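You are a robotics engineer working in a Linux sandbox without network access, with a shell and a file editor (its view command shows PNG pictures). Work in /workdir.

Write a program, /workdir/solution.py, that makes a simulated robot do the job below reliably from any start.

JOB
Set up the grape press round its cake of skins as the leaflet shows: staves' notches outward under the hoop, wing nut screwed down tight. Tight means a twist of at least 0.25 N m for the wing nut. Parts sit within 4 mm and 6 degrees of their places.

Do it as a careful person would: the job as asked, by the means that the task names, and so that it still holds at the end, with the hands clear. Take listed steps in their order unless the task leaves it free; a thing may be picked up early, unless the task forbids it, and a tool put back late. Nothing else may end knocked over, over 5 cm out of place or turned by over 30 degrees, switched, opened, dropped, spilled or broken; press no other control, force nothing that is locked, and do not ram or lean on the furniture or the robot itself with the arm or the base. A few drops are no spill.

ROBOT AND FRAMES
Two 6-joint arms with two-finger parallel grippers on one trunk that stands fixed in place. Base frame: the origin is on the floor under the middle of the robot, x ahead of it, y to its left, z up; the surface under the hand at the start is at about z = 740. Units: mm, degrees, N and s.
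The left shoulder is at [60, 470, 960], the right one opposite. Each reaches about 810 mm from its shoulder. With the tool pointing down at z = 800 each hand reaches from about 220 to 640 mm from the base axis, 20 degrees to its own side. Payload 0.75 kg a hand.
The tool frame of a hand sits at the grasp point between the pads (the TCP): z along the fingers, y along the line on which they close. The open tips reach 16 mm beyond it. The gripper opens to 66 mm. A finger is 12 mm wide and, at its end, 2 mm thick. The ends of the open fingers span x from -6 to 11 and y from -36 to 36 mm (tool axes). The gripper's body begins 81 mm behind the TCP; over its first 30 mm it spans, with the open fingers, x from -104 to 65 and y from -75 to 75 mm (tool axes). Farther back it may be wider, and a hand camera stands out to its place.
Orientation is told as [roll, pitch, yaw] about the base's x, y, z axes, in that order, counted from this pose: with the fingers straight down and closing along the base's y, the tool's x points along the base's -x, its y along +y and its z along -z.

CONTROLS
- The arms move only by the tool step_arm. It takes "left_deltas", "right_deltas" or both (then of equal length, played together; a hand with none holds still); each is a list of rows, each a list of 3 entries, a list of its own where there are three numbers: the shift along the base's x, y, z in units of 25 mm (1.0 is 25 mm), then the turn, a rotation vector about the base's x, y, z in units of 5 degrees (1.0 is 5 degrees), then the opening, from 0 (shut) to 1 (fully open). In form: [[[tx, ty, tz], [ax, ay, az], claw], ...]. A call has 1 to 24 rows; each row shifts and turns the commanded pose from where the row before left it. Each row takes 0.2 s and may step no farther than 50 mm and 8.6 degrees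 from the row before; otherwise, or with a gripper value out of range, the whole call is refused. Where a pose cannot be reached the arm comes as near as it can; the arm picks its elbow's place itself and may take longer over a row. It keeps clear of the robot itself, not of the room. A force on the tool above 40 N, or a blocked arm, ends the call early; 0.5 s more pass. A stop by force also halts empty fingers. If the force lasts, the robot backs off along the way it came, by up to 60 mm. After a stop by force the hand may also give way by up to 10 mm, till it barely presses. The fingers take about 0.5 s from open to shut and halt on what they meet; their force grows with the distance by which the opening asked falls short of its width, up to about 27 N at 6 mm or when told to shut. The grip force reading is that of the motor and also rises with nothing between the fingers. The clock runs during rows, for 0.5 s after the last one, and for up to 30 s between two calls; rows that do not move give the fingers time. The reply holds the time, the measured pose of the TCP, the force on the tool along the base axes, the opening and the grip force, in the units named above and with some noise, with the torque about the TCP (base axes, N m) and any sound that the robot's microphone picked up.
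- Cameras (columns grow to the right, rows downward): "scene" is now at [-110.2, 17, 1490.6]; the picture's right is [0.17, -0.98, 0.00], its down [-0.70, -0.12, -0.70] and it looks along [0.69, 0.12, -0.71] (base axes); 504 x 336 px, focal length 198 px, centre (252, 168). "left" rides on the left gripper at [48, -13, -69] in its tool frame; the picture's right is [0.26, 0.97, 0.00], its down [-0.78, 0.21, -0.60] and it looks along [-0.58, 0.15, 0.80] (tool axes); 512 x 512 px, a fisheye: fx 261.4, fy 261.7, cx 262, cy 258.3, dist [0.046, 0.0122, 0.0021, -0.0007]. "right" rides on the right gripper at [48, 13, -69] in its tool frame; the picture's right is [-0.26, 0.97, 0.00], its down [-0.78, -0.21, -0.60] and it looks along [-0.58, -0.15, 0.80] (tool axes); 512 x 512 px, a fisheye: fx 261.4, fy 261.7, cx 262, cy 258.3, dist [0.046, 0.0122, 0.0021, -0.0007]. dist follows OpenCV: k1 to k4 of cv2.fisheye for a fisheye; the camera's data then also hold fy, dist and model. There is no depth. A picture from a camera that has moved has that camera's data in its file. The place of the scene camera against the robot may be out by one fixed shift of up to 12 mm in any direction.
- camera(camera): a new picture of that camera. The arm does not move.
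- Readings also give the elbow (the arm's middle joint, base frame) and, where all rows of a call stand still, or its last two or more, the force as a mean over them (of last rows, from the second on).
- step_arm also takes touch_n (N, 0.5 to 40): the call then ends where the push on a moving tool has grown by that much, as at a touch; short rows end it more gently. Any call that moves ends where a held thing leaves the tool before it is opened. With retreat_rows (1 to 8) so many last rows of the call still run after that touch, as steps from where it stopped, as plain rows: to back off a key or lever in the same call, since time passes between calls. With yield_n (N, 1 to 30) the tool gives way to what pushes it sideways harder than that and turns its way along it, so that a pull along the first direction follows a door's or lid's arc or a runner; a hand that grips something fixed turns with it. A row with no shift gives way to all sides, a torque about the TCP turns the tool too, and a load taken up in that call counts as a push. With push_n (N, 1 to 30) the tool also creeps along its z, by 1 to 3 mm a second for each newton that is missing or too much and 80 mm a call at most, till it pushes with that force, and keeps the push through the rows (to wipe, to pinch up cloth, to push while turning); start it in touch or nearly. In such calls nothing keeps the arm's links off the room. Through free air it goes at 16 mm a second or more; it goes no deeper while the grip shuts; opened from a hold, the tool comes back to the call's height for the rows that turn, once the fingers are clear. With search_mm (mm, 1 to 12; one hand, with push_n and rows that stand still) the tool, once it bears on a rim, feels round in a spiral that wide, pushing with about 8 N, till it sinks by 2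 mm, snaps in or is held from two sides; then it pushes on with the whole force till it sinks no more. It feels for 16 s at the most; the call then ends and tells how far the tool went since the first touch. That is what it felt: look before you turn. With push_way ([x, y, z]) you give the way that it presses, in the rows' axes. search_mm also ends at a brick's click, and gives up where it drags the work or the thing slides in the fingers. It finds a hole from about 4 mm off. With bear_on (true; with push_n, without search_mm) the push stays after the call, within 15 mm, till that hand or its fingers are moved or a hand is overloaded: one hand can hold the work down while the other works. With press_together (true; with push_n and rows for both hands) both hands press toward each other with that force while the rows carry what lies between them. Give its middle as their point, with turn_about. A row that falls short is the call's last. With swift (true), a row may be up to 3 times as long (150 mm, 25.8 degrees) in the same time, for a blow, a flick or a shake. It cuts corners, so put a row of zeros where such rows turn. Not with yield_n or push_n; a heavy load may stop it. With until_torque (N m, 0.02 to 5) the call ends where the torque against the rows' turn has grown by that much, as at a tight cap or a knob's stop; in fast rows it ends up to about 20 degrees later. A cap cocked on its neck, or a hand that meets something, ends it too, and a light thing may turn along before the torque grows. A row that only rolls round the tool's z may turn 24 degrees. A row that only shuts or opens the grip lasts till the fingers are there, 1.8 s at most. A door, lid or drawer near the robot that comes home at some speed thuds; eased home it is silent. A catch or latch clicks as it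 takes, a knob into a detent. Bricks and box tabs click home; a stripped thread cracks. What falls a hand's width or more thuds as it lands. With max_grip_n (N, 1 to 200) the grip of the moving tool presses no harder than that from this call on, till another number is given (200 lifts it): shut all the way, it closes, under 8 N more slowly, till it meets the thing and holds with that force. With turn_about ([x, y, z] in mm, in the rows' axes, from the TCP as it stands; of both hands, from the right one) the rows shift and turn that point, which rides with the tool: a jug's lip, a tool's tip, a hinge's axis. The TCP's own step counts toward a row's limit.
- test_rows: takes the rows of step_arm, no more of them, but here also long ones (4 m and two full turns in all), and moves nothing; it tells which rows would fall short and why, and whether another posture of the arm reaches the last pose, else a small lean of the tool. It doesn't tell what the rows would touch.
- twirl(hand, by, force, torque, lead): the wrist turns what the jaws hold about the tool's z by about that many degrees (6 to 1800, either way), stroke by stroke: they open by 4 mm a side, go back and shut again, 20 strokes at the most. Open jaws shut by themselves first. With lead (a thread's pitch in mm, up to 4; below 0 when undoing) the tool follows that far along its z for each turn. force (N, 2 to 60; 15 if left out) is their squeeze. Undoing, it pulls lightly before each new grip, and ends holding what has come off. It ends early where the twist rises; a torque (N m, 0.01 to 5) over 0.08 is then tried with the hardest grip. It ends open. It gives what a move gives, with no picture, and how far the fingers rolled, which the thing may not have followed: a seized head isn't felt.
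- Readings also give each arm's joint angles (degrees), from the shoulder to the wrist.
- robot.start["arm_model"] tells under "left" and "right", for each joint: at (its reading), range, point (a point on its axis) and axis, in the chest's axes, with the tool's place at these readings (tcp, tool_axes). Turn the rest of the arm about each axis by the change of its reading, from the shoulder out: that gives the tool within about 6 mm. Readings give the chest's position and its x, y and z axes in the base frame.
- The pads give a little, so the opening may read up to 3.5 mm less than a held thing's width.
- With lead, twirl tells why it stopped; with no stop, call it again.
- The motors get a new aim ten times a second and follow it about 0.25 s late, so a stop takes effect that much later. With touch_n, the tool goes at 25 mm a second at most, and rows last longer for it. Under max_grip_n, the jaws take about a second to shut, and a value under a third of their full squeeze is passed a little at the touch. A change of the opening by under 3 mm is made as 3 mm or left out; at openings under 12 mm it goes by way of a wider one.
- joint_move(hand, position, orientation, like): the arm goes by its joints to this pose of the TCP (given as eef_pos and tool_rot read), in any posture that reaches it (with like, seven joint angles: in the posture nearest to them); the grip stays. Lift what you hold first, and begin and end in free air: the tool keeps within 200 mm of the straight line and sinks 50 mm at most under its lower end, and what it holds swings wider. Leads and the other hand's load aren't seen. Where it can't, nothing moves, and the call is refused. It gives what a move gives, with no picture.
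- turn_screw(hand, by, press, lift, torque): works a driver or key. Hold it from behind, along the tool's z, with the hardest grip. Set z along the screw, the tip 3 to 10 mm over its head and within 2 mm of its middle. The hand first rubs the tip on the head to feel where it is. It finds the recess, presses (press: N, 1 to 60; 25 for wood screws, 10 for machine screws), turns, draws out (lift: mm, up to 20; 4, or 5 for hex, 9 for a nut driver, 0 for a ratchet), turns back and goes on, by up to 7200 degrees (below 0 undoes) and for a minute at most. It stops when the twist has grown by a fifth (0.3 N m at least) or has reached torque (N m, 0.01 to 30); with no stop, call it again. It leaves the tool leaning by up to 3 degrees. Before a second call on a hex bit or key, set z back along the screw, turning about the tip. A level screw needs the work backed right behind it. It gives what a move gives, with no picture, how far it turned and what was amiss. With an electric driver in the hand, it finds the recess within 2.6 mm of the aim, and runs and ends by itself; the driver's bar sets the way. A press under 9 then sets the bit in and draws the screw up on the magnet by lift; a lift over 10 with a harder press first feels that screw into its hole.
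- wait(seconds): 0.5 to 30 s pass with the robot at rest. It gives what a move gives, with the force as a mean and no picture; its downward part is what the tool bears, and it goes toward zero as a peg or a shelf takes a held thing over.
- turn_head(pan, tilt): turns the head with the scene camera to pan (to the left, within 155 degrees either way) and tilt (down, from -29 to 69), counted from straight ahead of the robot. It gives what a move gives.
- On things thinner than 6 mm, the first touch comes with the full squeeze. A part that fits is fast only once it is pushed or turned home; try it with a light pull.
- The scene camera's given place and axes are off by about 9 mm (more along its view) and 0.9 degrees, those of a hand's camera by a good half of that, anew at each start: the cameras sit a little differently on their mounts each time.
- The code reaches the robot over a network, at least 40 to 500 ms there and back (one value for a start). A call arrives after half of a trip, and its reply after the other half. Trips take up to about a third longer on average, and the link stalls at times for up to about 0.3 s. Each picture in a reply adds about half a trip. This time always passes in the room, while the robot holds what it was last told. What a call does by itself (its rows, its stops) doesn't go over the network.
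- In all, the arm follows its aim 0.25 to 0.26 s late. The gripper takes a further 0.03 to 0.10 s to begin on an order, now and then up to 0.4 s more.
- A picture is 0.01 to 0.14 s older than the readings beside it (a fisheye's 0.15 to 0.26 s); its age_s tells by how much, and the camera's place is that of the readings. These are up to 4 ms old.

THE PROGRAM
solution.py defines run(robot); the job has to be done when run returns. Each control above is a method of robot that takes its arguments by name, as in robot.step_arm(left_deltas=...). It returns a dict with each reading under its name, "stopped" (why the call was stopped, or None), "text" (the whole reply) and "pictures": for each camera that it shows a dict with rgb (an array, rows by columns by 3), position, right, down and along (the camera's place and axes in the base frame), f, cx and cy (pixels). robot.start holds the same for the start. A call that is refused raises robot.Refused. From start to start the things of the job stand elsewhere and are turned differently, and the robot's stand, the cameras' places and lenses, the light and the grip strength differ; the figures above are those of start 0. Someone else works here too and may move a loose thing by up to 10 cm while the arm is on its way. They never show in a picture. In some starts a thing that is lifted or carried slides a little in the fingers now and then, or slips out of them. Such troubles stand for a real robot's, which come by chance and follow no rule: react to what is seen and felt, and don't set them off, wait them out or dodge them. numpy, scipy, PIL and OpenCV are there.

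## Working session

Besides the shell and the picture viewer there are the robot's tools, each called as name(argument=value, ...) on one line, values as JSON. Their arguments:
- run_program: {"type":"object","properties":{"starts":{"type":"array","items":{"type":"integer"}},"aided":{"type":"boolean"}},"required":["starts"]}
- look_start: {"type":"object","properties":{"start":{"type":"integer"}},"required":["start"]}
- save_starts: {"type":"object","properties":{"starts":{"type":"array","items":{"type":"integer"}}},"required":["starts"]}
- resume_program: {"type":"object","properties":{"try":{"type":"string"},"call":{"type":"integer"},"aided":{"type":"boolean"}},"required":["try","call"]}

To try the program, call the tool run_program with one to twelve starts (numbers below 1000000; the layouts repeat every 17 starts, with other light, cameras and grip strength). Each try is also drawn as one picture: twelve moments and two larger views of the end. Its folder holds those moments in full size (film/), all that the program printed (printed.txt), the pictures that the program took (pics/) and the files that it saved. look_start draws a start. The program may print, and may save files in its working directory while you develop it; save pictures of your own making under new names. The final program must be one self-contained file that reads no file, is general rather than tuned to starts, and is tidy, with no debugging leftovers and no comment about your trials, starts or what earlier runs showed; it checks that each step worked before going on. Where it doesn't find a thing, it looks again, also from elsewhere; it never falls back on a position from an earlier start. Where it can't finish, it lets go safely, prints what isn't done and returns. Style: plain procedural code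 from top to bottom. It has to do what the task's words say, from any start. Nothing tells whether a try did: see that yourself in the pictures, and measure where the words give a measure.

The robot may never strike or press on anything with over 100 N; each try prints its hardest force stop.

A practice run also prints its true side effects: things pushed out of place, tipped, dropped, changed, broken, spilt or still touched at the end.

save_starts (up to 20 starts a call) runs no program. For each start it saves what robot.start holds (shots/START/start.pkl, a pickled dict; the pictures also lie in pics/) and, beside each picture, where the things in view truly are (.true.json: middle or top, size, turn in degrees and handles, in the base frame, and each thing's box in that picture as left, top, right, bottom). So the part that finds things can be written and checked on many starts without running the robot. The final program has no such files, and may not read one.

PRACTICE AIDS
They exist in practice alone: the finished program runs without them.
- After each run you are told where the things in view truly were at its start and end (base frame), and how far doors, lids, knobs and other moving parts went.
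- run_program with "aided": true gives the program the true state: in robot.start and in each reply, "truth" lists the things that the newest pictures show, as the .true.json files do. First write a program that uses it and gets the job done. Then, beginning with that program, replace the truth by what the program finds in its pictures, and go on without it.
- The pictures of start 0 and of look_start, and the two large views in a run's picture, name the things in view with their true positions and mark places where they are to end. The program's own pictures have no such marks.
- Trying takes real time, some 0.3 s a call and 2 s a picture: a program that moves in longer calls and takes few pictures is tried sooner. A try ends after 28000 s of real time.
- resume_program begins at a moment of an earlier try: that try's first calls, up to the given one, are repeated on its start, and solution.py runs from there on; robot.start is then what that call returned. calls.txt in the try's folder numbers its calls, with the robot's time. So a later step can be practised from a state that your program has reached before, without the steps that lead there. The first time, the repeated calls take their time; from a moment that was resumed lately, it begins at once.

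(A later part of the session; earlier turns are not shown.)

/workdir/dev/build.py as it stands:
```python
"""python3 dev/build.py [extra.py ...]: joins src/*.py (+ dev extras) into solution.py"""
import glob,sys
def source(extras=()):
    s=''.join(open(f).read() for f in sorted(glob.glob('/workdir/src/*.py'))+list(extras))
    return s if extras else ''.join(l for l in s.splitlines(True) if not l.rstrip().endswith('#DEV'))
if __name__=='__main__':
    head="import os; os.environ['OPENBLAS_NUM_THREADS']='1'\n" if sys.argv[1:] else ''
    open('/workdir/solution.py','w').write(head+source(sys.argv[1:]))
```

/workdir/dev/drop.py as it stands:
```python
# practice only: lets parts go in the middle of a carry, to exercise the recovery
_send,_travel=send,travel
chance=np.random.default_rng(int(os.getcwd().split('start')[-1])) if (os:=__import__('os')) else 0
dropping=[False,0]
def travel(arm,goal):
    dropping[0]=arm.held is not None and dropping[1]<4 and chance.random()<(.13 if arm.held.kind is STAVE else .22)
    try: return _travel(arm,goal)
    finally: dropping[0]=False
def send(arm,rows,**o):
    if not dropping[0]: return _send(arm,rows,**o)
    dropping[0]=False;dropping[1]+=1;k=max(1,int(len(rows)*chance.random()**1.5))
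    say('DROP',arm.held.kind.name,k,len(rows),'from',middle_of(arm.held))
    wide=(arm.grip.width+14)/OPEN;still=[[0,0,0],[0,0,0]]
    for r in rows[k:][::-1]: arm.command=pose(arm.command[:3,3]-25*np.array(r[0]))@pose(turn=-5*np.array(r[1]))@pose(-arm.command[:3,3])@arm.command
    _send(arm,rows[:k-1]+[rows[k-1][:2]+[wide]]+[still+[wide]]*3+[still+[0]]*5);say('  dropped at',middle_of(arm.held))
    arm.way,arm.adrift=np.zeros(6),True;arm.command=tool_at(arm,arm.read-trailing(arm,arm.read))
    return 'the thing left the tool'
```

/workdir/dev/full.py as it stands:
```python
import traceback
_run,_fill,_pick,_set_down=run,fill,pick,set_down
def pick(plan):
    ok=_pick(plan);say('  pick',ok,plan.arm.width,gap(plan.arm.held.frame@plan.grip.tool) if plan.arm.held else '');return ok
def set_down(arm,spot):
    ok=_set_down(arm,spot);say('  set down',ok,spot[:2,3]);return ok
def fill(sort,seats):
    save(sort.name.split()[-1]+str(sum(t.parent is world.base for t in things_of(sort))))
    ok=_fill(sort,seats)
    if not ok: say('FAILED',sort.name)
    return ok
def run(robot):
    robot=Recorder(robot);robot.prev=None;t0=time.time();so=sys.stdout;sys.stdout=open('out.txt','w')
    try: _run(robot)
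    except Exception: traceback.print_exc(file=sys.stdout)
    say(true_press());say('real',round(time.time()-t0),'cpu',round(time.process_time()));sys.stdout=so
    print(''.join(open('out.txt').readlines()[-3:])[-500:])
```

resume_program(try="041_start85", call=327, aided=true)

```text
start 85: the program ran to its end; ended at 1251 s after 179 calls; force stops 0; side effects: none; picture: runs/043_start85/film.png
truly, at the start (base frame, mm): press base middle [419.0, 3.0, 840.0], turned -100.0 degrees; oak stave middle [609.0, 217.0, 791.0], turned -164.0 degrees; oak stave middle [596.0, 80.0, 791.0], turned -170.0 degrees; oak stave middle [418.0, 432.0, 791.0], turned -111.0 degrees; oak stave middle [359.0, 499.0, 791.0], turned -89.0 degrees; oak stave middle [639.0, -93.0, 791.0], turned 100.0 degrees; oak stave middle [609.0, 300.0, 791.0], turned 114.0 degrees; oak stave middle [512.0, 182.0, 791.0], turned 172.0 degrees; oak stave middle [559.0, 172.0, 791.0], turned -29.0 degrees; iron hoop middle [336.0, -242.0, 749.0], turned 84.0 degrees; half board middle [566.0, -164.0, 760.0], turned -99.0 degrees; dark block middle [526.0, -312.0, 752.0], turned -29.0 degrees; half board middle [635.0, -330.0, 760.0], turned -1.0 degrees; dark block middle [470.0, -478.0, 752.0], turned 54.0 degrees; pressure plate middle [369.0, -408.0, 750.0], turned -166.0 degrees; wing nut middle [516.0, 256.0, 757.0], turned -6.0 degrees
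truly, at the end (base frame, mm): press base middle [417.0, -1.0, 840.0], turned -100.0 degrees; oak stave middle [407.0, -61.0, 817.0], turned -100.0 degrees; oak stave middle [367.0, -36.0, 817.0], turned -145.0 degrees; oak stave middle [478.0, -11.0, 817.0], turned -10.0 degrees; oak stave middle [452.0, -51.0, 817.0], turned -55.0 degrees; oak stave middle [383.0, 50.0, 817.0], turned 125.0 degrees; oak stave middle [357.0, 10.0, 817.0], turned 170.0 degrees; oak stave middle [428.0, 60.0, 817.0], turned 80.0 degrees; oak stave middle [467.0, 34.0, 817.0], turned 35.0 degrees; iron hoop middle [336.0, -242.0, 749.0], turned 84.0 degrees; half board middle [566.0, -164.0, 760.0], turned -99.0 degrees; dark block middle [526.0, -312.0, 752.0], turned -29.0 degrees; half board middle [635.0, -330.0, 760.0], turned -1.0 degrees; dark block middle [470.0, -478.0, 752.0], turned 54.0 degrees; pressure plate middle [369.0, -408.0, 750.0], turned -166.0 degrees; wing nut middle [516.0, 255.0, 757.0], turned -2.0 degrees
[506 1251s] fit_staves() True
[506 1251s] base [417.  -1.] -100.0 est[-3.7 -6.8] 61/0 61/0 62/0 61/0 61/0 61/0 62/0 61/0
[506 1251s] real 432
```

```bash
cd /workdir/dev; cut -c1-220 ../runs/043_start85/out.txt
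```

```text
[328 764s]   seated? [ 3.5  4.7  3.  -0.3  4.2 -1.7] ('true-base', array([-44., -49.,  84.]), -146.0, 21, 'est', array([-51.3, -39.8,  80. ]))
[328 764s]   not seen in seat
[331 771s]   seated? [ 3.5 10.2  3.  -5.   9.8  0.5] ('true-base', array([-44., -49.,  84.]), -146.0, 21, 'est', array([-48.1, -44.5,  80. ]))
[331 771s]   not seen in seat
[334 776s]   seated? [-1.8 -2.2 -2.9 -5.2  8.9 16.5] ('true-base', array([-44., -49.,  84.]), -146.0, 21, 'est', array([-50.6, -31.2,  74.1]))
[334 776s]   not seen in seat
[334 776s] (lambda s:is_seated(s,s.seat,world.arms[0]))(min(seated(STAVE),key=lambda t:norm(middle_of(t)-[375,-46,824]))) False
[334 776s] checkpoint stave6
[348 822s] stave right 38 lean 0.0 way 0 0 22 cost 9.9 stop [369.4 -53.5 824. ]
[361 847s]   pick True 36.8 [-0.4 -0.1 -0.4 -0.3  0.6 -0.5]
[369 867s]   before release [ 0.5  0.4 -0.6  0.1 -0.   0. ] [-0.3  0.9  1.7]
[372 871s]   set down True [260. -60.]
[372 871s] stave left 7 lean 30.0 way 0 0 22 cost 2.5  [258.4 -59.9 790.9]
[390 906s]   pick True 5.9 [ 2.1 -0.2  1.7  0.4 -1.   2. ]
[400 929s]   entry 1 1 [-1.  -3.  10.6] [-1.2  2.1  9.2] [-0.5  2.7  8.1] [ 3.9 -7.  -0.8] 2.9 felt 2.9 True [-0.4  1.2  3.1]
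[403 934s]   seated? [-0.2  1.1  0.   0.6  0.4 -0.2] ('true-base', array([-50., -35.,  77.]), -145.0, 0, 'est', array([-49.7, -35.5,  77. ]))
[403 934s] checkpoint stave7
[403 934s] stave NO PLAN [array([487. , 277.1, 754.8])]
[409 950s] stave left 38 lean 30.0 way 0 0 22 cost 11.3 stop [484.1 275.  754.1]
[413 967s]   pick False 59.8 
[413 967s] stave NO PLAN [array([482.8, 275.8, 756.4])]
[434 1037s] stave NO PLAN [array([480.8, 273.4, 754.3])]
[466 1166s] stave left 38 lean 60.0 way 0 0 22 cost 7.1  [480.2 274.5 756.3]
[482 1191s]   pick True 37.4 [-1.   0.4  0.9  0.9 -0.1  0.9]
[494 1224s]   entry 1 1 [-0.9 -5.1 12.4] [-0.8 -1.7 10.3] [-0.1 -0.   5.9] [ 0.5 -4.9 -3.4] 0.8 felt 0.8 True [ 1.3 -0.1 -0. ]
[497 1228s]   seated? [ 1.  -0.   0.3  0.3 -0.9 -0.6] ('true-base', array([-60.,  11.,  77.]), 170.0, 0, 'est', array([-61.3,  11.4,  77.2]))
[506 1251s]   leans 0 [ 0.2  0.1  0.1  0.2 -0.1 -0.4 -0.1  0. ] -0.0/0 0.2/0 -0.0/0 -0.8/0 -0.0/0 -1.0/0 -0.3/0 0.0/0
[506 1251s] fit_staves() True
[506 1251s] base [417.  -1.] -100.0 est[-3.7 -6.8] 61/0 61/0 62/0 61/0 61/0 61/0 62/0 61/0
[506 1251s] real 432
```

```bash
cd /workdir; python3 dev/build.py dev/rec.py dev/full.py; rm -rf tmp/src_044; cp -r src tmp/src_044; df -h /workdir | tail -1
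```

```text
/dev/vda        252G   19G   63G  23% /
```

run_program(starts=[89,90,91,93,94,95,96,97,98,99,100,104], aided=true)

```text
start 89: the program ran to its end; ended at 2048 s after 988 calls; force stops 0; side effects: none; picture: runs/044_start89/film.png
truly, at the start (base frame, mm): press base middle [500.0, -39.0, 840.0], turned 80.0 degrees; oak stave middle [323.0, 92.0, 791.0], turned -153.0 degrees; oak stave middle [400.0, 113.0, 791.0], turned 60.0 degrees; oak stave middle [519.0, 335.0, 791.0], turned -25.0 degrees; oak stave middle [411.0, 439.0, 791.0], turned -169.0 degrees; oak stave middle [452.0, 367.0, 791.0], turned 86.0 degrees; oak stave middle [511.0, 216.0, 791.0], turned 175.0 degrees; oak stave middle [319.0, 389.0, 791.0], turned 159.0 degrees; oak stave middle [648.0, 127.0, 791.0], turned 63.0 degrees; iron hoop middle [385.0, -287.0, 749.0], turned -87.0 degrees; half board middle [606.0, -224.0, 760.0], turned -86.0 degrees; dark block middle [505.0, -333.0, 752.0], turned 87.0 degrees; half board middle [614.0, -323.0, 760.0], turned -67.0 degrees; dark block middle [599.0, -432.0, 752.0], turned -138.0 degrees; pressure plate middle [423.0, -488.0, 750.0], turned -9.0 degrees; wing nut middle [619.0, 194.0, 757.0], turned -107.0 degrees
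truly, at the end (base frame, mm): press base middle [500.0, -39.0, 840.0], turned 79.0 degrees; oak stave middle [488.0, -99.0, 817.0], turned -101.0 degrees; oak stave middle [465.0, 12.0, 817.0], turned 125.0 degrees; oak stave middle [450.0, -73.0, 817.0], turned -146.0 degrees; oak stave middle [511.0, 21.0, 817.0], turned 79.0 degrees; oak stave middle [440.0, -27.0, 817.0], turned 169.0 degrees; iron hoop middle [501.0, -39.0, 855.0], turned -101.0 degrees; half board middle [494.0, -64.0, 860.0], turned -100.0 degrees; dark block middle [520.0, -41.0, 888.0], turned 80.0 degrees; half board middle [504.0, -11.0, 860.0], turned 79.0 degrees; dark block middle [480.0, -35.0, 888.0], turned -101.0 degrees; pressure plate middle [501.0, -38.0, 910.0], turned 147.0 degrees; wing nut middle [500.0, -39.0, 937.0], turned -147.0 degrees; stave holder middle [432.0, 238.0, 749.0], turned -90.0 degrees
The press is set up.
[988 2048s] base [500. -39.] 79.0 est[ 3.3 -5.1] 61/0 60/0 61/0 61/0 62/0 60/0 61/0 61/0 hoop(1.0,0.2,115,0,0) board(-1.1,-25.7,120,1,0) block(20.0,1.9,148,1,0) board(-1.4,28.2,120,0,0) block(-20.4,0.1,148,0,0) plate(0.8,1.2,170,-22,0) nut(0.0,0.0,197,44,0)
[988 2048s] real 2328 cpu 299

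start 90: the program ran to its end; ended at 1878 s after 906 calls; force stops 0; side effects: none; picture: runs/044_start90/film.png
truly, at the start (base frame, mm): press base middle [522.0, 55.0, 840.0], turned 180.0 degrees; oak stave middle [310.0, 68.0, 791.0], turned -6.0 degrees; oak stave middle [376.0, 120.0, 791.0], turned 149.0 degrees; oak stave middle [464.0, 202.0, 791.0], turned 3.0 degrees; oak stave middle [639.0, 426.0, 791.0], turned -11.0 degrees; oak stave middle [438.0, 486.0, 791.0], turned -106.0 degrees; oak stave middle [540.0, 269.0, 791.0], turned -149.0 degrees; oak stave middle [571.0, 347.0, 791.0], turned -33.0 degrees; oak stave middle [639.0, 361.0, 791.0], turned -120.0 degrees; iron hoop middle [388.0, -176.0, 749.0], turned -112.0 degrees; half board middle [571.0, -115.0, 760.0], turned -92.0 degrees; dark block middle [577.0, -426.0, 752.0], turned 72.0 degrees; half board middle [585.0, -233.0, 760.0], turned -101.0 degrees; dark block middle [415.0, -403.0, 752.0], turned 95.0 degrees; pressure plate middle [328.0, -352.0, 750.0], turned 8.0 degrees; wing nut middle [607.0, 250.0, 757.0], turned 160.0 degrees
truly, at the end (base frame, mm): press base middle [518.0, 58.0, 840.0], turned 179.0 degrees; oak stave middle [562.0, 101.0, 817.0], turned 44.0 degrees; oak stave middle [457.0, 59.0, 817.0], turned -180.0 degrees; oak stave middle [476.0, 102.0, 817.0], turned 135.0 degrees; oak stave middle [518.0, -2.0, 817.0], turned -90.0 degrees; oak stave middle [519.0, 119.0, 817.0], turned 89.0 degrees; oak stave middle [475.0, 16.0, 817.0], turned -136.0 degrees; iron hoop middle [518.0, 59.0, 855.0], turned -90.0 degrees; half board middle [520.0, 31.0, 860.0], turned -91.0 degrees; dark block middle [540.0, 57.0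, 888.0], turned -90.0 degrees; half board middle [517.0, 85.0, 860.0], turned 89.0 degrees; dark block middle [497.0, 57.0, 888.0], turned -92.0 degrees; pressure plate middle [519.0, 59.0, 910.0], turned -76.0 degrees; wing nut middle [518.0, 58.0, 937.0], turned 127.0 degrees; stave holder middle [433.0, 338.0, 749.0], turned -90.0 degrees
The press is set up.
[906 1878s] base [518.  58.] 179.0 est[3.6 0.9] 62/0 61/0 61/0 61/0 61/0 60/0 61/0 60/0 hoop(-0.0,1.0,115,1,0) board(2.5,-27.0,120,0,0) block(22.0,-0.6,148,1,0) board(-1.5,27.0,120,0,0) block(-21.0,-1.4,148,-1,0) plate(1.0,1.0,170,15,0) nut(0.0,0.0,197,38,0)
[906 1878s] real 2141 cpu 259

start 91: the program ran to its end; ended at 2143 s after 1042 calls; force stops 0; side effects: none; picture: runs/044_start91/film.png
truly, at the start (base frame, mm): press base middle [474.0, -84.0, 840.0], turned -92.0 degrees; oak stave middle [543.0, 133.0, 791.0], turned -8.0 degrees; oak stave middle [585.0, 94.0, 791.0], turned 31.0 degrees; oak stave middle [648.0, 112.0, 791.0], turned 65.0 degrees; oak stave middle [535.0, 263.0, 791.0], turned -160.0 degrees; oak stave middle [364.0, 361.0, 791.0], turned -176.0 degrees; oak stave middle [335.0, -104.0, 791.0], turned 146.0 degrees; oak stave middle [644.0, -39.0, 791.0], turned 52.0 degrees; oak stave middle [582.0, 339.0, 791.0], turned -10.0 degrees; iron hoop middle [380.0, -343.0, 749.0], turned -87.0 degrees; half board middle [594.0, -246.0, 760.0], turned -74.0 degrees; dark block middle [635.0, -395.0, 752.0], turned -62.0 degrees; half board middle [527.0, -359.0, 760.0], turned 70.0 degrees; dark block middle [721.0, -521.0, 752.0], turned 103.0 degrees; pressure plate middle [397.0, -578.0, 750.0], turned 134.0 degrees; wing nut middle [623.0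, -111.0, 757.0], turned -115.0 degrees
truly, at the end (base frame, mm): press base middle [474.0, -84.0, 840.0], turned -92.0 degrees; oak stave middle [433.0, -39.0, 817.0], turned 133.0 degrees; oak stave middle [429.0, -125.0, 817.0], turned -137.0 degrees; oak stave middle [413.0, -81.0, 817.0], turned 178.0 degrees; oak stave middle [471.0, -145.0, 817.0], turned -92.0 degrees; oak stave middle [477.0, -23.0, 817.0], turned 88.0 degrees; iron hoop middle [473.0, -83.0, 855.0], turned 88.0 degrees; half board middle [472.0, -111.0, 860.0], turned -93.0 degrees; dark block middle [495.0, -87.0, 888.0], turned 86.0 degrees; half board middle [474.0, -55.0, 860.0], turned 88.0 degrees; dark block middle [452.0, -84.0, 888.0], turned -94.0 degrees; pressure plate middle [474.0, -85.0, 910.0], turned 110.0 degrees; wing nut middle [474.0, -84.0, 937.0], turned -157.0 degrees
The press is set up.
[1042 2143s] base [474. -84.] -92.0 est[-1.2  2.3] 61/0 61/0 61/0 61/0 61/0 60/0 61/0 61/0 hoop(-1.0,1.0,115,0,0) board(-1.1,-27.1,120,-1,0) block(21.1,-2.3,148,-2,0) board(-1.0,29.0,120,0,0) block(-22.0,-0.8,148,-2,0) plate(0.0,-1.0,170,22,0) nut(0.0,0.0,197,25,0)
[1042 2143s] real 2447 cpu 345

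start 93: the program ran to its end; ended at 2196 s after 944 calls; force stops 0; side effects: none; picture: runs/044_start93/film.png
truly, at the start (base frame, mm): press base middle [415.0, -8.0, 840.0], turned -2.0 degrees; oak stave middle [493.0, 144.0, 791.0], turned 164.0 degrees; oak stave middle [610.0, 355.0, 791.0], turned 127.0 degrees; oak stave middle [474.0, 359.0, 791.0], turned 117.0 degrees; oak stave middle [591.0, 256.0, 791.0], turned -44.0 degrees; oak stave middle [594.0, -4.0, 791.0], turned -8.0 degrees; oak stave middle [383.0, 149.0, 791.0], turned 178.0 degrees; oak stave middle [596.0, 85.0, 791.0], turned -123.0 degrees; oak stave middle [445.0, 157.0, 791.0], turned -71.0 degrees; iron hoop middle [332.0, -238.0, 749.0], turned 90.0 degrees; half board middle [567.0, -100.0, 760.0], turned 175.0 degrees; dark block middle [612.0, -352.0, 752.0], turned 116.0 degrees; half board middle [512.0, -300.0, 760.0], turned -11.0 degrees; dark block middle [486.0, -445.0, 752.0], turned -9.0 degrees; pressure plate middle [311.0, -405.0, 750.0], turned -7.0 degrees; wing nut middle [559.0, 187.0, 757.0], turned 102.0 degrees
truly, at the end (base frame, mm): press base middle [415.0, -8.0, 840.0], turned -2.0 degrees; oak stave middle [413.0, -69.0, 817.0], turned -91.0 degrees; oak stave middle [476.0, -10.0, 817.0], turned -2.0 degrees; oak stave middle [373.0, 37.0, 817.0], turned 133.0 degrees; oak stave middle [457.0, -52.0, 817.0], turned -47.0 degrees; oak stave middle [417.0, 53.0, 817.0], turned 88.0 degrees; oak stave middle [370.0, -50.0, 817.0], turned -137.0 degrees; oak stave middle [354.0, -6.0, 817.0], turned 178.0 degrees; iron hoop middle [414.0, -8.0, 855.0], turned -92.0 degrees; half board middle [412.0, -35.0, 860.0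], turned -93.0 degrees; dark block middle [435.0, -8.0, 888.0], turned -93.0 degrees; half board middle [414.0, 18.0, 860.0], turned 88.0 degrees; dark block middle [392.0, -7.0, 888.0], turned 88.0 degrees; pressure plate middle [415.0, -9.0, 910.0], turned 131.0 degrees; wing nut middle [415.0, -8.0, 937.0], turned 105.0 degrees; stave holder middle [382.0, 288.0, 749.0], turned -90.0 degrees
The press is set up.
[944 2196s] base [415.  -8.] -2.0 est[ 0.1 -1.9] 61/0 61/0 61/0 62/0 61/0 61/0 62/0 61/0 hoop(-1.0,-0.0,115,0,0) board(-2.1,-27.1,120,-1,0) block(20.0,0.7,148,-1,0) board(-1.9,25.9,120,0,0) block(-23.0,0.2,148,0,0) plate(0.0,-1.0,170,43,0) nut(0.0,0.0,197,17,0)
[944 2196s] real 2318 cpu 252

start 94: the program ran to its end; ended at 2026 s after 998 calls; force stops 0; side effects: none; picture: runs/044_start94/film.png
truly, at the start (base frame, mm): press base middle [535.0, 10.0, 840.0], turned -90.0 degrees; oak stave middle [381.0, -36.0, 791.0], turned 15.0 degrees; oak stave middle [474.0, 492.0, 791.0], turned 49.0 degrees; oak stave middle [445.0, 314.0, 796.0], turned -90.0 degrees; oak stave middle [621.0, 434.0, 791.0], turned 83.0 degrees; oak stave middle [675.0, 30.0, 791.0], turned 97.0 degrees; oak stave middle [391.0, 79.0, 791.0], turned 176.0 degrees; oak stave middle [358.0, 150.0, 791.0], turned -166.0 degrees; oak stave middle [511.0, 438.0, 791.0], turned 0.0 degrees; iron hoop middle [419.0, -254.0, 749.0], turned -83.0 degrees; half board middle [595.0, -170.0, 760.0], turned 86.0 degrees; dark block middle [685.0, -262.0, 752.0], turned 134.0 degrees; half board middle [568.0, -305.0, 760.0], turned 90.0 degrees; dark block middle [654.0, -421.0, 752.0], turned 37.0 degrees; pressure plate middle [401.0, -412.0, 750.0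], turned 20.0 degrees; wing nut middle [623.0, 272.0, 757.0], turned -58.0 degrees
truly, at the end (base frame, mm): press base middle [512.0, -13.0, 840.0], turned -90.0 degrees; oak stave middle [511.0, 48.0, 817.0], turned 91.0 degrees; oak stave middle [468.0, 30.0, 817.0], turned 136.0 degrees; oak stave middle [451.0, -13.0, 817.0], turned -179.0 degrees; oak stave middle [513.0, -73.0, 817.0], turned -89.0 degrees; oak stave middle [469.0, -56.0, 817.0], turned -134.0 degrees; iron hoop middle [512.0, -13.0, 855.0], turned -89.0 degrees; half board middle [512.0, -39.0, 860.0], turned -88.0 degrees; dark block middle [490.0, -14.0, 888.0], turned -89.0 degrees; half board middle [511.0, 16.0, 860.0], turned 91.0 degrees; dark block middle [533.0, -12.0, 888.0], turned 90.0 degrees; pressure plate middle [511.0, -13.0, 910.0], turned 136.0 degrees; wing nut middle [512.0, -13.0, 937.0], turned -52.0 degrees; stave holder middle [482.0, 288.0, 749.0], turned -90.0 degrees
The press is set up.
[998 2026s] base [512. -13.] -90.0 est[-3.3  3.8] 61/0 61/0 62/0 61/0 62/0 60/0 60/0 61/0 hoop(0.0,0.0,115,1,0) board(0.0,-26.0,120,2,0) block(-22.0,-1.0,148,1,0) board(-1.0,29.0,120,1,0) block(21.0,1.0,148,0,0) plate(-1.0,0.0,170,-44,0) nut(0.0,0.0,197,38,0)
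[998 2026s] real 2385 cpu 307

start 95: the program ran to its end; ended at 2074 s after 990 calls; force stops 0; side effects: none; picture: runs/044_start95/film.png
truly, at the start (base frame, mm): press base middle [483.0, 46.0, 840.0], turned -170.0 degrees; oak stave middle [242.0, 374.0, 746.0], turned 4.0 degrees; oak stave middle [315.0, 32.0, 791.0], turned -85.0 degrees; oak stave middle [440.0, 460.0, 791.0], turned 95.0 degrees; oak stave middle [323.0, 434.0, 791.0], turned -77.0 degrees; oak stave middle [513.0, 400.0, 791.0], turned -155.0 degrees; oak stave middle [655.0, 226.0, 791.0], turned -158.0 degrees; oak stave middle [525.0, 194.0, 791.0], turned -69.0 degrees; oak stave middle [490.0, 245.0, 791.0], turned 154.0 degrees; iron hoop middle [312.0, -224.0, 749.0], turned -94.0 degrees; half board middle [513.0, -165.0, 760.0], turned 1.0 degrees; dark block middle [535.0, -481.0, 752.0], turned -7.0 degrees; half board middle [506.0, -320.0, 760.0], turned 86.0 degrees; dark block middle [302.0, -371.0, 752.0], turned -21.0 degrees; pressure plate middle [311.0, -478.0, 750.0], turned 179.0 degrees; wing nut middle [543.0, 267.0, 757.0], turned 74.0 degrees
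truly, at the end (base frame, mm): press base middle [484.0, 46.0, 840.0], turned -170.0 degrees; oak stave middle [423.0, 36.0, 817.0], turned -170.0 degrees; oak stave middle [473.0, 106.0, 817.0], turned 99.0 degrees; oak stave middle [434.0, 81.0, 817.0], turned 144.0 degrees; oak stave middle [448.0, -4.0, 817.0], turned -126.0 degrees; oak stave middle [494.0, -14.0, 817.0], turned -81.0 degrees; iron hoop middle [484.0, 45.0, 855.0], turned 99.0 degrees; half board middle [487.0, 19.0, 860.0], turned -80.0 degrees; dark block middle [505.0, 49.0, 888.0], turned 100.0 degrees; half board middle [480.0, 71.0, 860.0], turned 100.0 degrees; dark block middle [462.0, 41.0, 888.0], turned -81.0 degrees; pressure plate middle [483.0, 46.0, 910.0], turned 43.0 degrees; wing nut middle [484.0, 46.0, 937.0], turned 118.0 degrees; stave holder middle [383.0, 288.0, 749.0], turned -90.0 degrees
The press is set up.
[990 2074s] base [484.  46.] -170.0 est[-0.3  1.6] 62/0 61/0 61/0 61/0 61/0 62/0 61/0 61/0 hoop(-0.2,-1.0,115,-1,0) board(-1.7,-27.1,120,0,0) block(21.2,-0.7,148,0,0) board(0.4,25.3,120,0,0) block(-22.5,-1.1,148,-1,0) plate(-1.0,0.2,170,33,0) nut(0.0,0.0,197,18,0)
[990 2074s] real 2330 cpu 329

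start 96: the program ran to its end; ended at 2703 s after 1115 calls; force stops 0; side effects: none; picture: runs/044_start96/film.png
truly, at the start (base frame, mm): press base middle [435.0, -90.0, 840.0], turned -90.0 degrees; oak stave middle [414.0, 342.0, 791.0], turned 42.0 degrees; oak stave middle [247.0, 6.0, 791.0], turned -85.0 degrees; oak stave middle [269.0, -87.0, 791.0], turned 107.0 degrees; oak stave middle [254.0, 327.0, 791.0], turned -132.0 degrees; oak stave middle [583.0, 178.0, 791.0], turned -128.0 degrees; oak stave middle [514.0, 373.0, 791.0], turned 112.0 degrees; oak stave middle [292.0, -12.0, 791.0], turned 169.0 degrees; oak stave middle [579.0, -59.0, 791.0], turned 1.0 degrees; iron hoop middle [328.0, -322.0, 749.0], turned -85.0 degrees; half board middle [547.0, -271.0, 760.0], turned 79.0 degrees; dark block middle [462.0, -503.0, 752.0], turned -44.0 degrees; half board middle [533.0, -374.0, 760.0], turned -78.0 degrees; dark block middle [634.0, -515.0, 752.0], turned -128.0 degrees; pressure plate middle [342.0, -540.0, 750.0], turned -52.0 degrees; wing nut middle [500.0, 84.0, 757.0], turned 81.0 degrees
truly, at the end (base frame, mm): press base middle [435.0, -90.0, 840.0], turned -90.0 degrees; oak stave middle [392.0, -133.0, 817.0], turned -135.0 degrees; oak stave middle [435.0, -29.0, 817.0], turned 90.0 degrees; oak stave middle [392.0, -46.0, 817.0], turned 135.0 degrees; oak stave middle [374.0, -90.0, 817.0], turned 180.0 degrees; oak stave middle [435.0, -150.0, 817.0], turned -90.0 degrees; iron hoop middle [435.0, -89.0, 855.0], turned 90.0 degrees; half board middle [436.0, -61.0, 860.0], turned 90.0 degrees; dark block middle [415.0, -89.0, 888.0], turned -90.0 degrees; half board middle [435.0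, -117.0, 860.0], turned -89.0 degrees; dark block middle [456.0, -91.0, 888.0], turned -90.0 degrees; pressure plate middle [436.0, -90.0, 910.0], turned -101.0 degrees; wing nut middle [435.0, -90.0, 937.0], turned 103.0 degrees; stave holder middle [382.0, 188.0, 749.0], turned -90.0 degrees
The press is set up.
[1115 2702s] base [435. -90.] -90.0 est[-0.8 -2.7] 61/0 61/0 61/0 61/0 62/0 62/0 61/0 60/0 hoop(0.0,1.0,115,0,0) board(1.0,29.0,120,0,0) block(-20.0,1.0,148,0,0) board(0.0,-27.0,120,1,0) block(21.0,-1.0,148,0,0) plate(1.0,0.0,170,-11,0) nut(0.0,0.0,197,13,0)
[1115 2702s] real 2804 cpu 431

start 97: the program ran to its end; ended at 1640 s after 828 calls; force stops 0; side effects: none; picture: runs/044_start97/film.png
truly, at the start (base frame, mm): press base middle [461.0, -22.0, 840.0], turned -98.0 degrees; oak stave middle [311.0, 18.0, 791.0], turned -76.0 degrees; oak stave middle [645.0, 313.0, 791.0], turned -72.0 degrees; oak stave middle [577.0, 336.0, 791.0], turned 58.0 degrees; oak stave middle [397.0, 381.0, 791.0], turned 104.0 degrees; oak stave middle [623.0, 63.0, 791.0], turned -160.0 degrees; oak stave middle [303.0, 270.0, 791.0], turned -11.0 degrees; oak stave middle [587.0, 119.0, 791.0], turned 100.0 degrees; oak stave middle [456.0, 371.0, 791.0], turned 135.0 degrees; iron hoop middle [362.0, -254.0, 749.0], turned -100.0 degrees; half board middle [548.0, -197.0, 760.0], turned -75.0 degrees; dark block middle [724.0, -363.0, 752.0], turned -113.0 degrees; half board middle [527.0, -336.0, 760.0], turned 29.0 degrees; dark block middle [635.0, -537.0, 752.0], turned 86.0 degrees; pressure plate middle [381.0, -441.0, 750.0], turned 18.0 degrees; wing nut middle [571.0, 237.0, 757.0], turned 73.0 degrees
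truly, at the end (base frame, mm): press base middle [461.0, -21.0, 840.0], turned -98.0 degrees; oak stave middle [412.0, -58.0, 817.0], turned -143.0 degrees; oak stave middle [401.0, -12.0, 817.0], turned 172.0 degrees; oak stave middle [498.0, -70.0, 817.0], turned -53.0 degrees; oak stave middle [453.0, -81.0, 817.0], turned -98.0 degrees; oak stave middle [510.0, 15.0, 817.0], turned 37.0 degrees; oak stave middle [425.0, 28.0, 817.0], turned 127.0 degrees; oak stave middle [470.0, 39.0, 817.0], turned 82.0 degrees; iron hoop middle [462.0, -21.0, 855.0], turned 82.0 degrees; half board middle [458.0, -47.0, 860.0], turned -97.0 degrees; dark block middle [440.0, -18.0, 888.0], turned -98.0 degrees; half board middle [465.0, 8.0, 860.0], turned 82.0 degrees; dark block middle [482.0, -23.0, 888.0], turned -99.0 degrees; pressure plate middle [462.0, -21.0, 910.0], turned 158.0 degrees; wing nut middle [461.0, -21.0, 937.0], turned 119.0 degrees; stave holder middle [432.0, 238.0, 749.0], turned -90.0 degrees
The press is set up.
[828 1640s] base [461. -21.] -98.0 est[ 3.6 -1.9] 62/0 61/0 61/0 61/0 61/0 61/0 61/0 61/0 hoop(1.0,0.1,115,0,0) board(0.6,-26.2,120,1,0) block(-21.2,0.0,148,0,0) board(-0.1,29.3,120,0,0) block(21.1,0.9,148,-1,0) plate(1.0,0.1,170,-14,0) nut(0.0,0.0,197,37,0)
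[828 1640s] real 1942 cpu 222

start 98: the program ran to its end; ended at 1338 s after 604 calls; force stops 0; side effects: none; picture: runs/044_start98/film.png
truly, at the start (base frame, mm): press base middle [474.0, -107.0, 840.0], turned -1.0 degrees; oak stave middle [461.0, 38.0, 791.0], turned -23.0 degrees; oak stave middle [334.0, -86.0, 791.0], turned 89.0 degrees; oak stave middle [602.0, 261.0, 791.0], turned -139.0 degrees; oak stave middle [522.0, 261.0, 791.0], turned -127.0 degrees; oak stave middle [540.0, 307.0, 791.0], turned -116.0 degrees; oak stave middle [410.0, 44.0, 791.0], turned 20.0 degrees; oak stave middle [508.0, 184.0, 791.0], turned 117.0 degrees; oak stave middle [332.0, 26.0, 791.0], turned -112.0 degrees; iron hoop middle [351.0, -335.0, 749.0], turned -85.0 degrees; half board middle [506.0, -262.0, 760.0], turned -85.0 degrees; dark block middle [629.0, -372.0, 752.0], turned -105.0 degrees; half board middle [513.0, -385.0, 760.0], turned -75.0 degrees; dark block middle [620.0, -525.0, 752.0], turned -58.0 degrees; pressure plate middle [425.0, -526.0, 750.0], turned 26.0 degrees; wing nut middle [567.0, 48.0, 757.0], turned 73.0 degrees
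truly, at the end (base frame, mm): press base middle [474.0, -107.0, 840.0], turned -1.0 degrees; oak stave middle [475.0, -46.0, 817.0], turned 89.0 degrees; oak stave middle [535.0, -108.0, 817.0], turned 0.0 degrees; oak stave middle [430.0, -150.0, 817.0], turned -135.0 degrees; oak stave middle [431.0, -63.0, 817.0], turned 135.0 degrees; oak stave middle [413.0, -106.0, 817.0], turned 180.0 degrees; oak stave middle [473.0, -168.0, 817.0], turned -91.0 degrees; oak stave middle [518.0, -64.0, 817.0], turned 45.0 degrees; oak stave middle [517.0, -151.0, 817.0], turned -46.0 degrees; iron hoop middle [474.0, -107.0, 855.0], turned 90.0 degrees; half board middle [399.0, -338.0, 757.0], turned -13.0 degrees; dark block middle [629.0, -372.0, 752.0], turned -105.0 degrees; half board middle [474.0, -80.0, 860.0], turned 89.0 degrees; dark block middle [620.0, -525.0, 752.0], turned -58.0 degrees; pressure plate middle [425.0, -526.0, 750.0], turned 26.0 degrees; wing nut middle [567.0, 48.0, 757.0], turned 73.0 degrees
Not done: the boards, the blocks, the plate, starting the nut, tightening the nut, keeping the blocks even
[604 1338s] base [ 474. -107.] -1.0 est[-2.  -0.5] 61/0 61/0 62/0 62/0 61/0 61/0 62/0 62/0 hoop(0.0,0.0,115,1,0) board(-0.5,27.0,120,0,0)
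[604 1338s] real 1536 cpu 211

start 99: the program ran to its end; ended at 1023 s after 460 calls; force stops 0; side effects: none; picture: runs/044_start99/film.png
truly, at the start (base frame, mm): press base middle [508.0, -42.0, 840.0], turned -87.0 degrees; oak stave middle [372.0, 64.0, 791.0], turned -13.0 degrees; oak stave middle [311.0, 304.0, 791.0], turned -163.0 degrees; oak stave middle [319.0, 93.0, 791.0], turned -155.0 degrees; oak stave middle [483.0, 410.0, 791.0], turned 131.0 degrees; oak stave middle [581.0, 103.0, 791.0], turned -84.0 degrees; oak stave middle [361.0, -21.0, 791.0], turned -50.0 degrees; oak stave middle [464.0, 107.0, 791.0], turned 108.0 degrees; oak stave middle [578.0, 193.0, 791.0], turned -35.0 degrees; iron hoop middle [381.0, -278.0, 749.0], turned -94.0 degrees; half board middle [601.0, -222.0, 760.0], turned -92.0 degrees; dark block middle [606.0, -418.0, 752.0], turned 43.0 degrees; half board middle [647.0, -318.0, 760.0], turned 108.0 degrees; dark block middle [485.0, -463.0, 752.0], turned -16.0 degrees; pressure plate middle [372.0, -448.0, 750.0], turned 80.0 degrees; wing nut middle [571.0, 265.0, 757.0], turned 22.0 degrees
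truly, at the end (base frame, mm): press base middle [508.0, -42.0, 840.0], turned -87.0 degrees; oak stave middle [569.0, -39.0, 817.0], turned 3.0 degrees; oak stave middle [511.0, -103.0, 817.0], turned -87.0 degrees; oak stave middle [553.0, -83.0, 817.0], turned -42.0 degrees; oak stave middle [504.0, 19.0, 817.0], turned 93.0 degrees; oak stave middle [467.0, -88.0, 817.0], turned -132.0 degrees; oak stave middle [389.0, -77.0, 746.0], turned 131.0 degrees; oak stave middle [548.0, 3.0, 817.0], turned 48.0 degrees; oak stave middle [463.0, -2.0, 817.0], turned 138.0 degrees; iron hoop middle [381.0, -278.0, 749.0], turned -94.0 degrees; half board middle [601.0, -222.0, 760.0], turned -92.0 degrees; dark block middle [606.0, -418.0, 752.0], turned 43.0 degrees; half board middle [647.0, -318.0, 760.0], turned 108.0 degrees; dark block middle [485.0, -463.0, 752.0], turned -16.0 degrees; pressure plate middle [372.0, -448.0, 750.0], turned 80.0 degrees; wing nut middle [571.0, 265.0, 757.0], turned 22.0 degrees
Not done: the staves, the hoop, the boards, the blocks, the plate, starting the nut, tightening the nut, keeping the blocks even
[460 1023s] base [508. -42.] -87.0 est[  0.8 -11.7] 61/0 61/0 61/0 61/0 62/0 60/0 60/0
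[460 1023s] real 1387 cpu 252

start 100: the program ran to its end; ended at 1588 s after 737 calls; force stops 0; side effects: none; picture: runs/044_start100/film.png
truly, at the start (base frame, mm): press base middle [421.0, -38.0, 840.0], turned -90.0 degrees; oak stave middle [330.0, 113.0, 791.0], turned 177.0 degrees; oak stave middle [434.0, 331.0, 791.0], turned 5.0 degrees; oak stave middle [276.0, -41.0, 791.0], turned -157.0 degrees; oak stave middle [438.0, 132.0, 791.0], turned 15.0 degrees; oak stave middle [415.0, 442.0, 791.0], turned -171.0 degrees; oak stave middle [281.0, 65.0, 791.0], turned -89.0 degrees; oak stave middle [273.0, 418.0, 791.0], turned 101.0 degrees; oak stave middle [562.0, 223.0, 791.0], turned 125.0 degrees; iron hoop middle [284.0, -263.0, 749.0], turned -102.0 degrees; half board middle [445.0, -201.0, 760.0], turned -100.0 degrees; dark block middle [514.0, -444.0, 752.0], turned 83.0 degrees; half board middle [450.0, -302.0, 760.0], turned -93.0 degrees; dark block middle [432.0, -430.0, 752.0], turned -54.0 degrees; pressure plate middle [305.0, -503.0, 750.0], turned -166.0 degrees; wing nut middle [543.0, 313.0, 757.0], turned -152.0 degrees
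truly, at the end (base frame, mm): press base middle [421.0, -38.0, 840.0], turned -90.0 degrees; oak stave middle [378.0, 5.0, 817.0], turned 135.0 degrees; oak stave middle [378.0, -82.0, 817.0], turned -135.0 degrees; oak stave middle [464.0, -81.0, 817.0], turned -45.0 degrees; oak stave middle [464.0, 5.0, 817.0], turned 45.0 degrees; oak stave middle [421.0, 23.0, 817.0], turned 90.0 degrees; oak stave middle [421.0, -99.0, 817.0], turned -90.0 degrees; oak stave middle [360.0, -38.0, 817.0], turned -180.0 degrees; iron hoop middle [420.0, -38.0, 855.0], turned 90.0 degrees; half board middle [420.0, -9.0, 860.0], turned 90.0 degrees; dark block middle [401.0, -36.0, 888.0], turned 90.0 degrees; half board middle [420.0, -66.0, 860.0], turned -91.0 degrees; dark block middle [442.0, -38.0, 888.0], turned 91.0 degrees; pressure plate middle [422.0, -37.0, 910.0], turned 0.0 degrees; wing nut middle [421.0, -38.0, 937.0], turned 107.0 degrees; stave holder middle [332.0, 238.0, 749.0], turned -90.0 degrees
The press is set up.
[737 1588s] base [421. -38.] -90.0 est[-1.5  3.6] 61/0 62/0 61/0 61/0 61/0 61/0 61/0 61/0 hoop(-1.0,0.0,115,0,0) board(-1.0,29.0,120,0,0) block(-20.0,2.0,148,0,0) board(-1.0,-28.0,120,-1,0) block(21.0,0.0,148,1,0) plate(1.0,1.0,170,0,0) nut(0.0,0.0,197,17,0)
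[737 1588s] real 1825 cpu 198

start 104: the program ran to its end; ended at 1584 s after 720 calls; force stops 1, the hardest at 46 N; side effects: none; picture: runs/044_start104/film.png
truly, at the start (base frame, mm): press base middle [367.0, -8.0, 840.0], turned -94.0 degrees; oak stave middle [545.0, 164.0, 791.0], turned -133.0 degrees; oak stave middle [363.0, 379.0, 791.0], turned 102.0 degrees; oak stave middle [529.0, 265.0, 791.0], turned -96.0 degrees; oak stave middle [452.0, 421.0, 791.0], turned 55.0 degrees; oak stave middle [223.0, -50.0, 791.0], turned 30.0 degrees; oak stave middle [425.0, 127.0, 791.0], turned 91.0 degrees; oak stave middle [456.0, 266.0, 791.0], turned -121.0 degrees; oak stave middle [445.0, 198.0, 791.0], turned 122.0 degrees; iron hoop middle [272.0, -273.0, 749.0], turned -86.0 degrees; half board middle [431.0, -173.0, 760.0], turned -83.0 degrees; dark block middle [536.0, -280.0, 752.0], turned -68.0 degrees; half board middle [452.0, -391.0, 760.0], turned 1.0 degrees; dark block middle [305.0, -527.0, 752.0], turned -48.0 degrees; pressure plate middle [559.0, -530.0, 750.0], turned 104.0 degrees; wing nut middle [538.0, -134.0, 757.0], turned -96.0 degrees
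truly, at the end (base frame, mm): press base middle [485.0, -103.0, 840.0], turned -95.0 degrees; oak stave middle [233.0, 95.0, 759.0], turned -41.0 degrees; oak stave middle [501.0, 328.0, 791.0], turned -40.0 degrees; oak stave middle [458.0, 201.0, 746.0], turned 124.0 degrees; oak stave middle [480.0, -163.0, 817.0], turned -95.0 degrees; oak stave middle [546.0, -108.0, 817.0], turned -5.0 degrees; oak stave middle [532.0, -63.0, 817.0], turned 40.0 degrees; oak stave middle [411.0, 141.0, 746.0], turned -108.0 degrees; oak stave middle [333.0, -29.0, 746.0], turned 126.0 degrees; iron hoop middle [272.0, -273.0, 749.0], turned -86.0 degrees; half board middle [442.0, -204.0, 760.0], turned -106.0 degrees; dark block middle [536.0, -280.0, 752.0], turned -68.0 degrees; half board middle [452.0, -391.0, 760.0], turned 1.0 degrees; dark block middle [305.0, -527.0, 752.0], turned -48.0 degrees; pressure plate middle [559.0, -530.0, 750.0], turned 104.0 degrees; stave holder middle [305.0, 262.0, 749.0], turned -92.0 degrees
Not done: the staves, the hoop, the boards, the blocks, the plate, starting the nut, tightening the nut, keeping the blocks even
[720 1584s] base [ 485. -103.] -95.0 est[-1.3 -0.8] 60/0 61/0 62/0
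[720 1584s] real 2042 cpu 433
```

```bash
cd /workdir; echo == 98; tail -32 runs/044_start98/out.txt | cut -c1-190; echo == 99; tail -26 runs/044_start99/out.txt | cut -c1-190
```

```text
== 98
[319 706s]   LOST
[327 722s] hoop right 4.8 lean 0.0 way 180 0 22 cost 1.5  [ 348.3 -333.7  750.1]
[342 743s]   pick True 4.2 [ 0.3 -0.5  1.1 -0.6  1.   0.2]
[347 755s]   aligned [ 0.6 -0.6 30.1  0.2  0.5  0.5] [ 1.6  0.  -1.2] [ 0.4 -0.6  0.8 -0.9  0.7  0.2]
[349 762s]   fed [-0.6  0.2 -0.3  0.7  0.   0.3]
[355 767s]   sunk 9.6 [-0.7  0.7  0. ] [ 0.6  0.1  1.1 -0.1 -0.2 -0.1] [ 0.   0.7 -0.9] [ 0.6 -0.5 -0.3 -1.4 -0.2 -0. ]
[358 771s]   seated? [-1.6  0.8  0.3  0.1  0.3  2.2] ('true-base', array([ -1.,  -3., 115.]), 91.0, 0, 'est', array([ -0.8,  -1.6, 115.3]))
[370 806s]   leans 0 [ 1.7 -0.6  0.7  1.3  3.5  3.4  1.5  0.4] 0.9/1 -1.0/1 -0.5/0 1.0/1 0.9/2 1.0/2 0.9/1 -0.0/0
[391 840s]   astride left 3.9 [ 0.  0. 93.] [-1.9 -0.1 -1.9 -0.  -0.2 -0.2] [ 5.7 -7.5 -0.9]
[397 850s]   leans 0 [3.9 2.  1.  0.8 0.3 0.8 0.4 0.2] 2.3/3 -0.0/0 -0.5/0 -0.0/0 -0.5/0 -0.0/0 0.2/0 -0.0/0
[409 873s]   astride right 1.6 [ 0.  0. 93.] [ 0.1 -0.2 -0.2 -0.3  0.  -0. ] [0.2 0.9 0.7]
[415 884s]   leans 0 [-1.   0.9  0.3 -0.1  0.6  0.5  0.5  0.5] -0.5/1 -0.0/0 -0.5/0 -0.0/0 0.2/0 -0.0/0 0.2/0 -0.0/0
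[415 884s] checkpoint board0
[415 884s] half board right 14 lean 20.0 way -15 0 29.5 cost 7.8  [ 504.2 -264.2  759. ]
[433 914s]   pick True 13.2 [-0.9 -0.2 -1.3  0.2  0.6  0.6]
[434 920s]   LOST
[511 1136s] half board right 14 lean 20.0 way 15 0 29.5 cost 7.5  [ 510.5 -392.7  759.5]
[526 1164s]   pick True 13.2 [ 0.3 -0.2 -0.3 -0.2 -0.  -1. ]
[536 1182s]   aligned [-1.7  0.3 34.8  0.  -0.1 -0.1] [-0.1  0.9 -3.8] [ 0.6 -0.1 -0.8 -0.2  0.  -0.7]
[538 1185s]   lower 23 [-1.3 -0.1 23.8] [-1.5 -0.4 23.5  0.1 -0.   0.1] [-0.3  0.3  0.8]
[540 1188s]   lower 11 [-1.1  0.1 11.3] [-1.2 -0.3 11.1  0.   0.1 -0.4] [0.5 0.2 1.2]
[542 1192s]   lower -1 [-0.8 -0.5  0.8] [-1.  -1.4  0.3 -0.4  0.3 -0.2] [-0.6 -1.7  3.5]
[545 1196s]   seated? [-0.6 -0.5 -0.3 -0.7 -0.1 -0.2] ('true-base', array([  0.,  27., 120.]), 89.0, 0, 'est', array([  0.9,  26.9, 118.7]))
[545 1196s] checkpoint board1
[561 1236s] half board NO PLAN [array([ 397.7, -339.2,  757.2])]
[564 1241s] half board NO PLAN [array([ 397.6, -339.2,  757.4])]
[583 1284s] half board NO PLAN [array([ 397.5, -339.8,  757.6])]
[603 1333s] half board NO PLAN [array([ 398.1, -339.6,  757. ])]
[603 1333s] FAILED half board
Not done: the boards, the blocks, the plate, starting the nut, tightening the nut, keeping the blocks even
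[604 1338s] base [ 474. -107.] -1.0 est[-2.  -0.5] 61/0 61/0 62/0 62/0 61/0 61/0 62/0 62/0 hoop(0.0,0.0,115,1,0) board(-0.5,27.0,120,0,0)
[604 1338s] real 1536 cpu 211
== 99
[288 621s]   seated? [-1.5  0.6  0.6  0.6  0.1 -4.7] ('true-base', array([-4., 61., 77.]), 93.0, 0, 'est', array([-2.7, 59.7, 77.6]))
[288 621s] checkpoint stave5
[288 621s] stave left 7 lean 40.0 way 0 0 22 cost 4.4  [584.5  92.2 790.7]
[302 638s]   pick True 5.9 [-0.9  0.5 -0.9  0.3  0.4 -0.2]
[313 660s]   entry 1 0.6 [ 1.  -3.5 14.1] [0.6 0.8 8.8] [0.3 1.4 7.9] [ 5.4 -9.  -2.3] 1.1 felt 1.1 True [-0.1  0.6  0.3]
[316 665s]   seated? [-0.2  0.8  0.3  0.5  0.1  0.1] ('true-base', array([-41., -46.,  77.]), -132.0, 0, 'est', array([-40.9, -45.3,  77.2]))
[316 665s] checkpoint stave6
[316 665s] stave left 38 lean 20.0 way 0 0 22 cost 10.1 stop [583.5 182.2 790.8]
[335 695s]   pick True 36.9 [ 2.  -0.1 -0.9 -0.4 -0.2 -0.3]
[343 711s]   before release [-0.7  0.2 -0.1 -0.   0.2  0.1] [-0.4  0.1  1.2]
[346 715s]   set down True [320.  90.]
[346 715s] stave right 7 lean 30.0 way 0 0 22 cost 2.5  [324.5  91.1 790.9]
[364 746s]   pick True 5.9 [-0.8 -0.5  0.2 -0.1  0.2  0.6]
[376 769s]   entry -1 1 [-0.2  4.  12. ] [-0.3 -0.5  8.4] [ 0.6 -1.9  8.9] [ 6.1  6.5 -1.3] 3.3 0.2 felt 0.2 True [-0.1  0.1 -0.1]
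[379 773s]   seated? [-0.1 -0.6  0.4 -0.3  0.   0. ] ('true-base', array([-45.,  40.,  77.]), 138.0, 0, 'est', array([-44.4,  42.1,  77.3]))
[379 773s] checkpoint stave7
[379 773s] stave left 38 lean 60.0 way 0 0 22 cost 14.8 stop [616.1 160.1 746.1]
[386 796s]   pick False 60.9 
[389 801s] stave NO PLAN [array([389.4, -85.4, 744.6])]
[392 808s] stave NO PLAN [array([389.6, -85.6, 744.7])]
[431 930s] stave NO PLAN [array([389.4, -85.9, 745.5])]
[458 1014s] stave NO PLAN [array([389.1, -85.3, 744.5])]
[458 1014s] FAILED stave
Not done: the staves, the hoop, the boards, the blocks, the plate, starting the nut, tightening the nut, keeping the blocks even
[460 1023s] base [508. -42.] -87.0 est[  0.8 -11.7] 61/0 61/0 61/0 61/0 62/0 60/0 60/0
[460 1023s] real 1387 cpu 252
```

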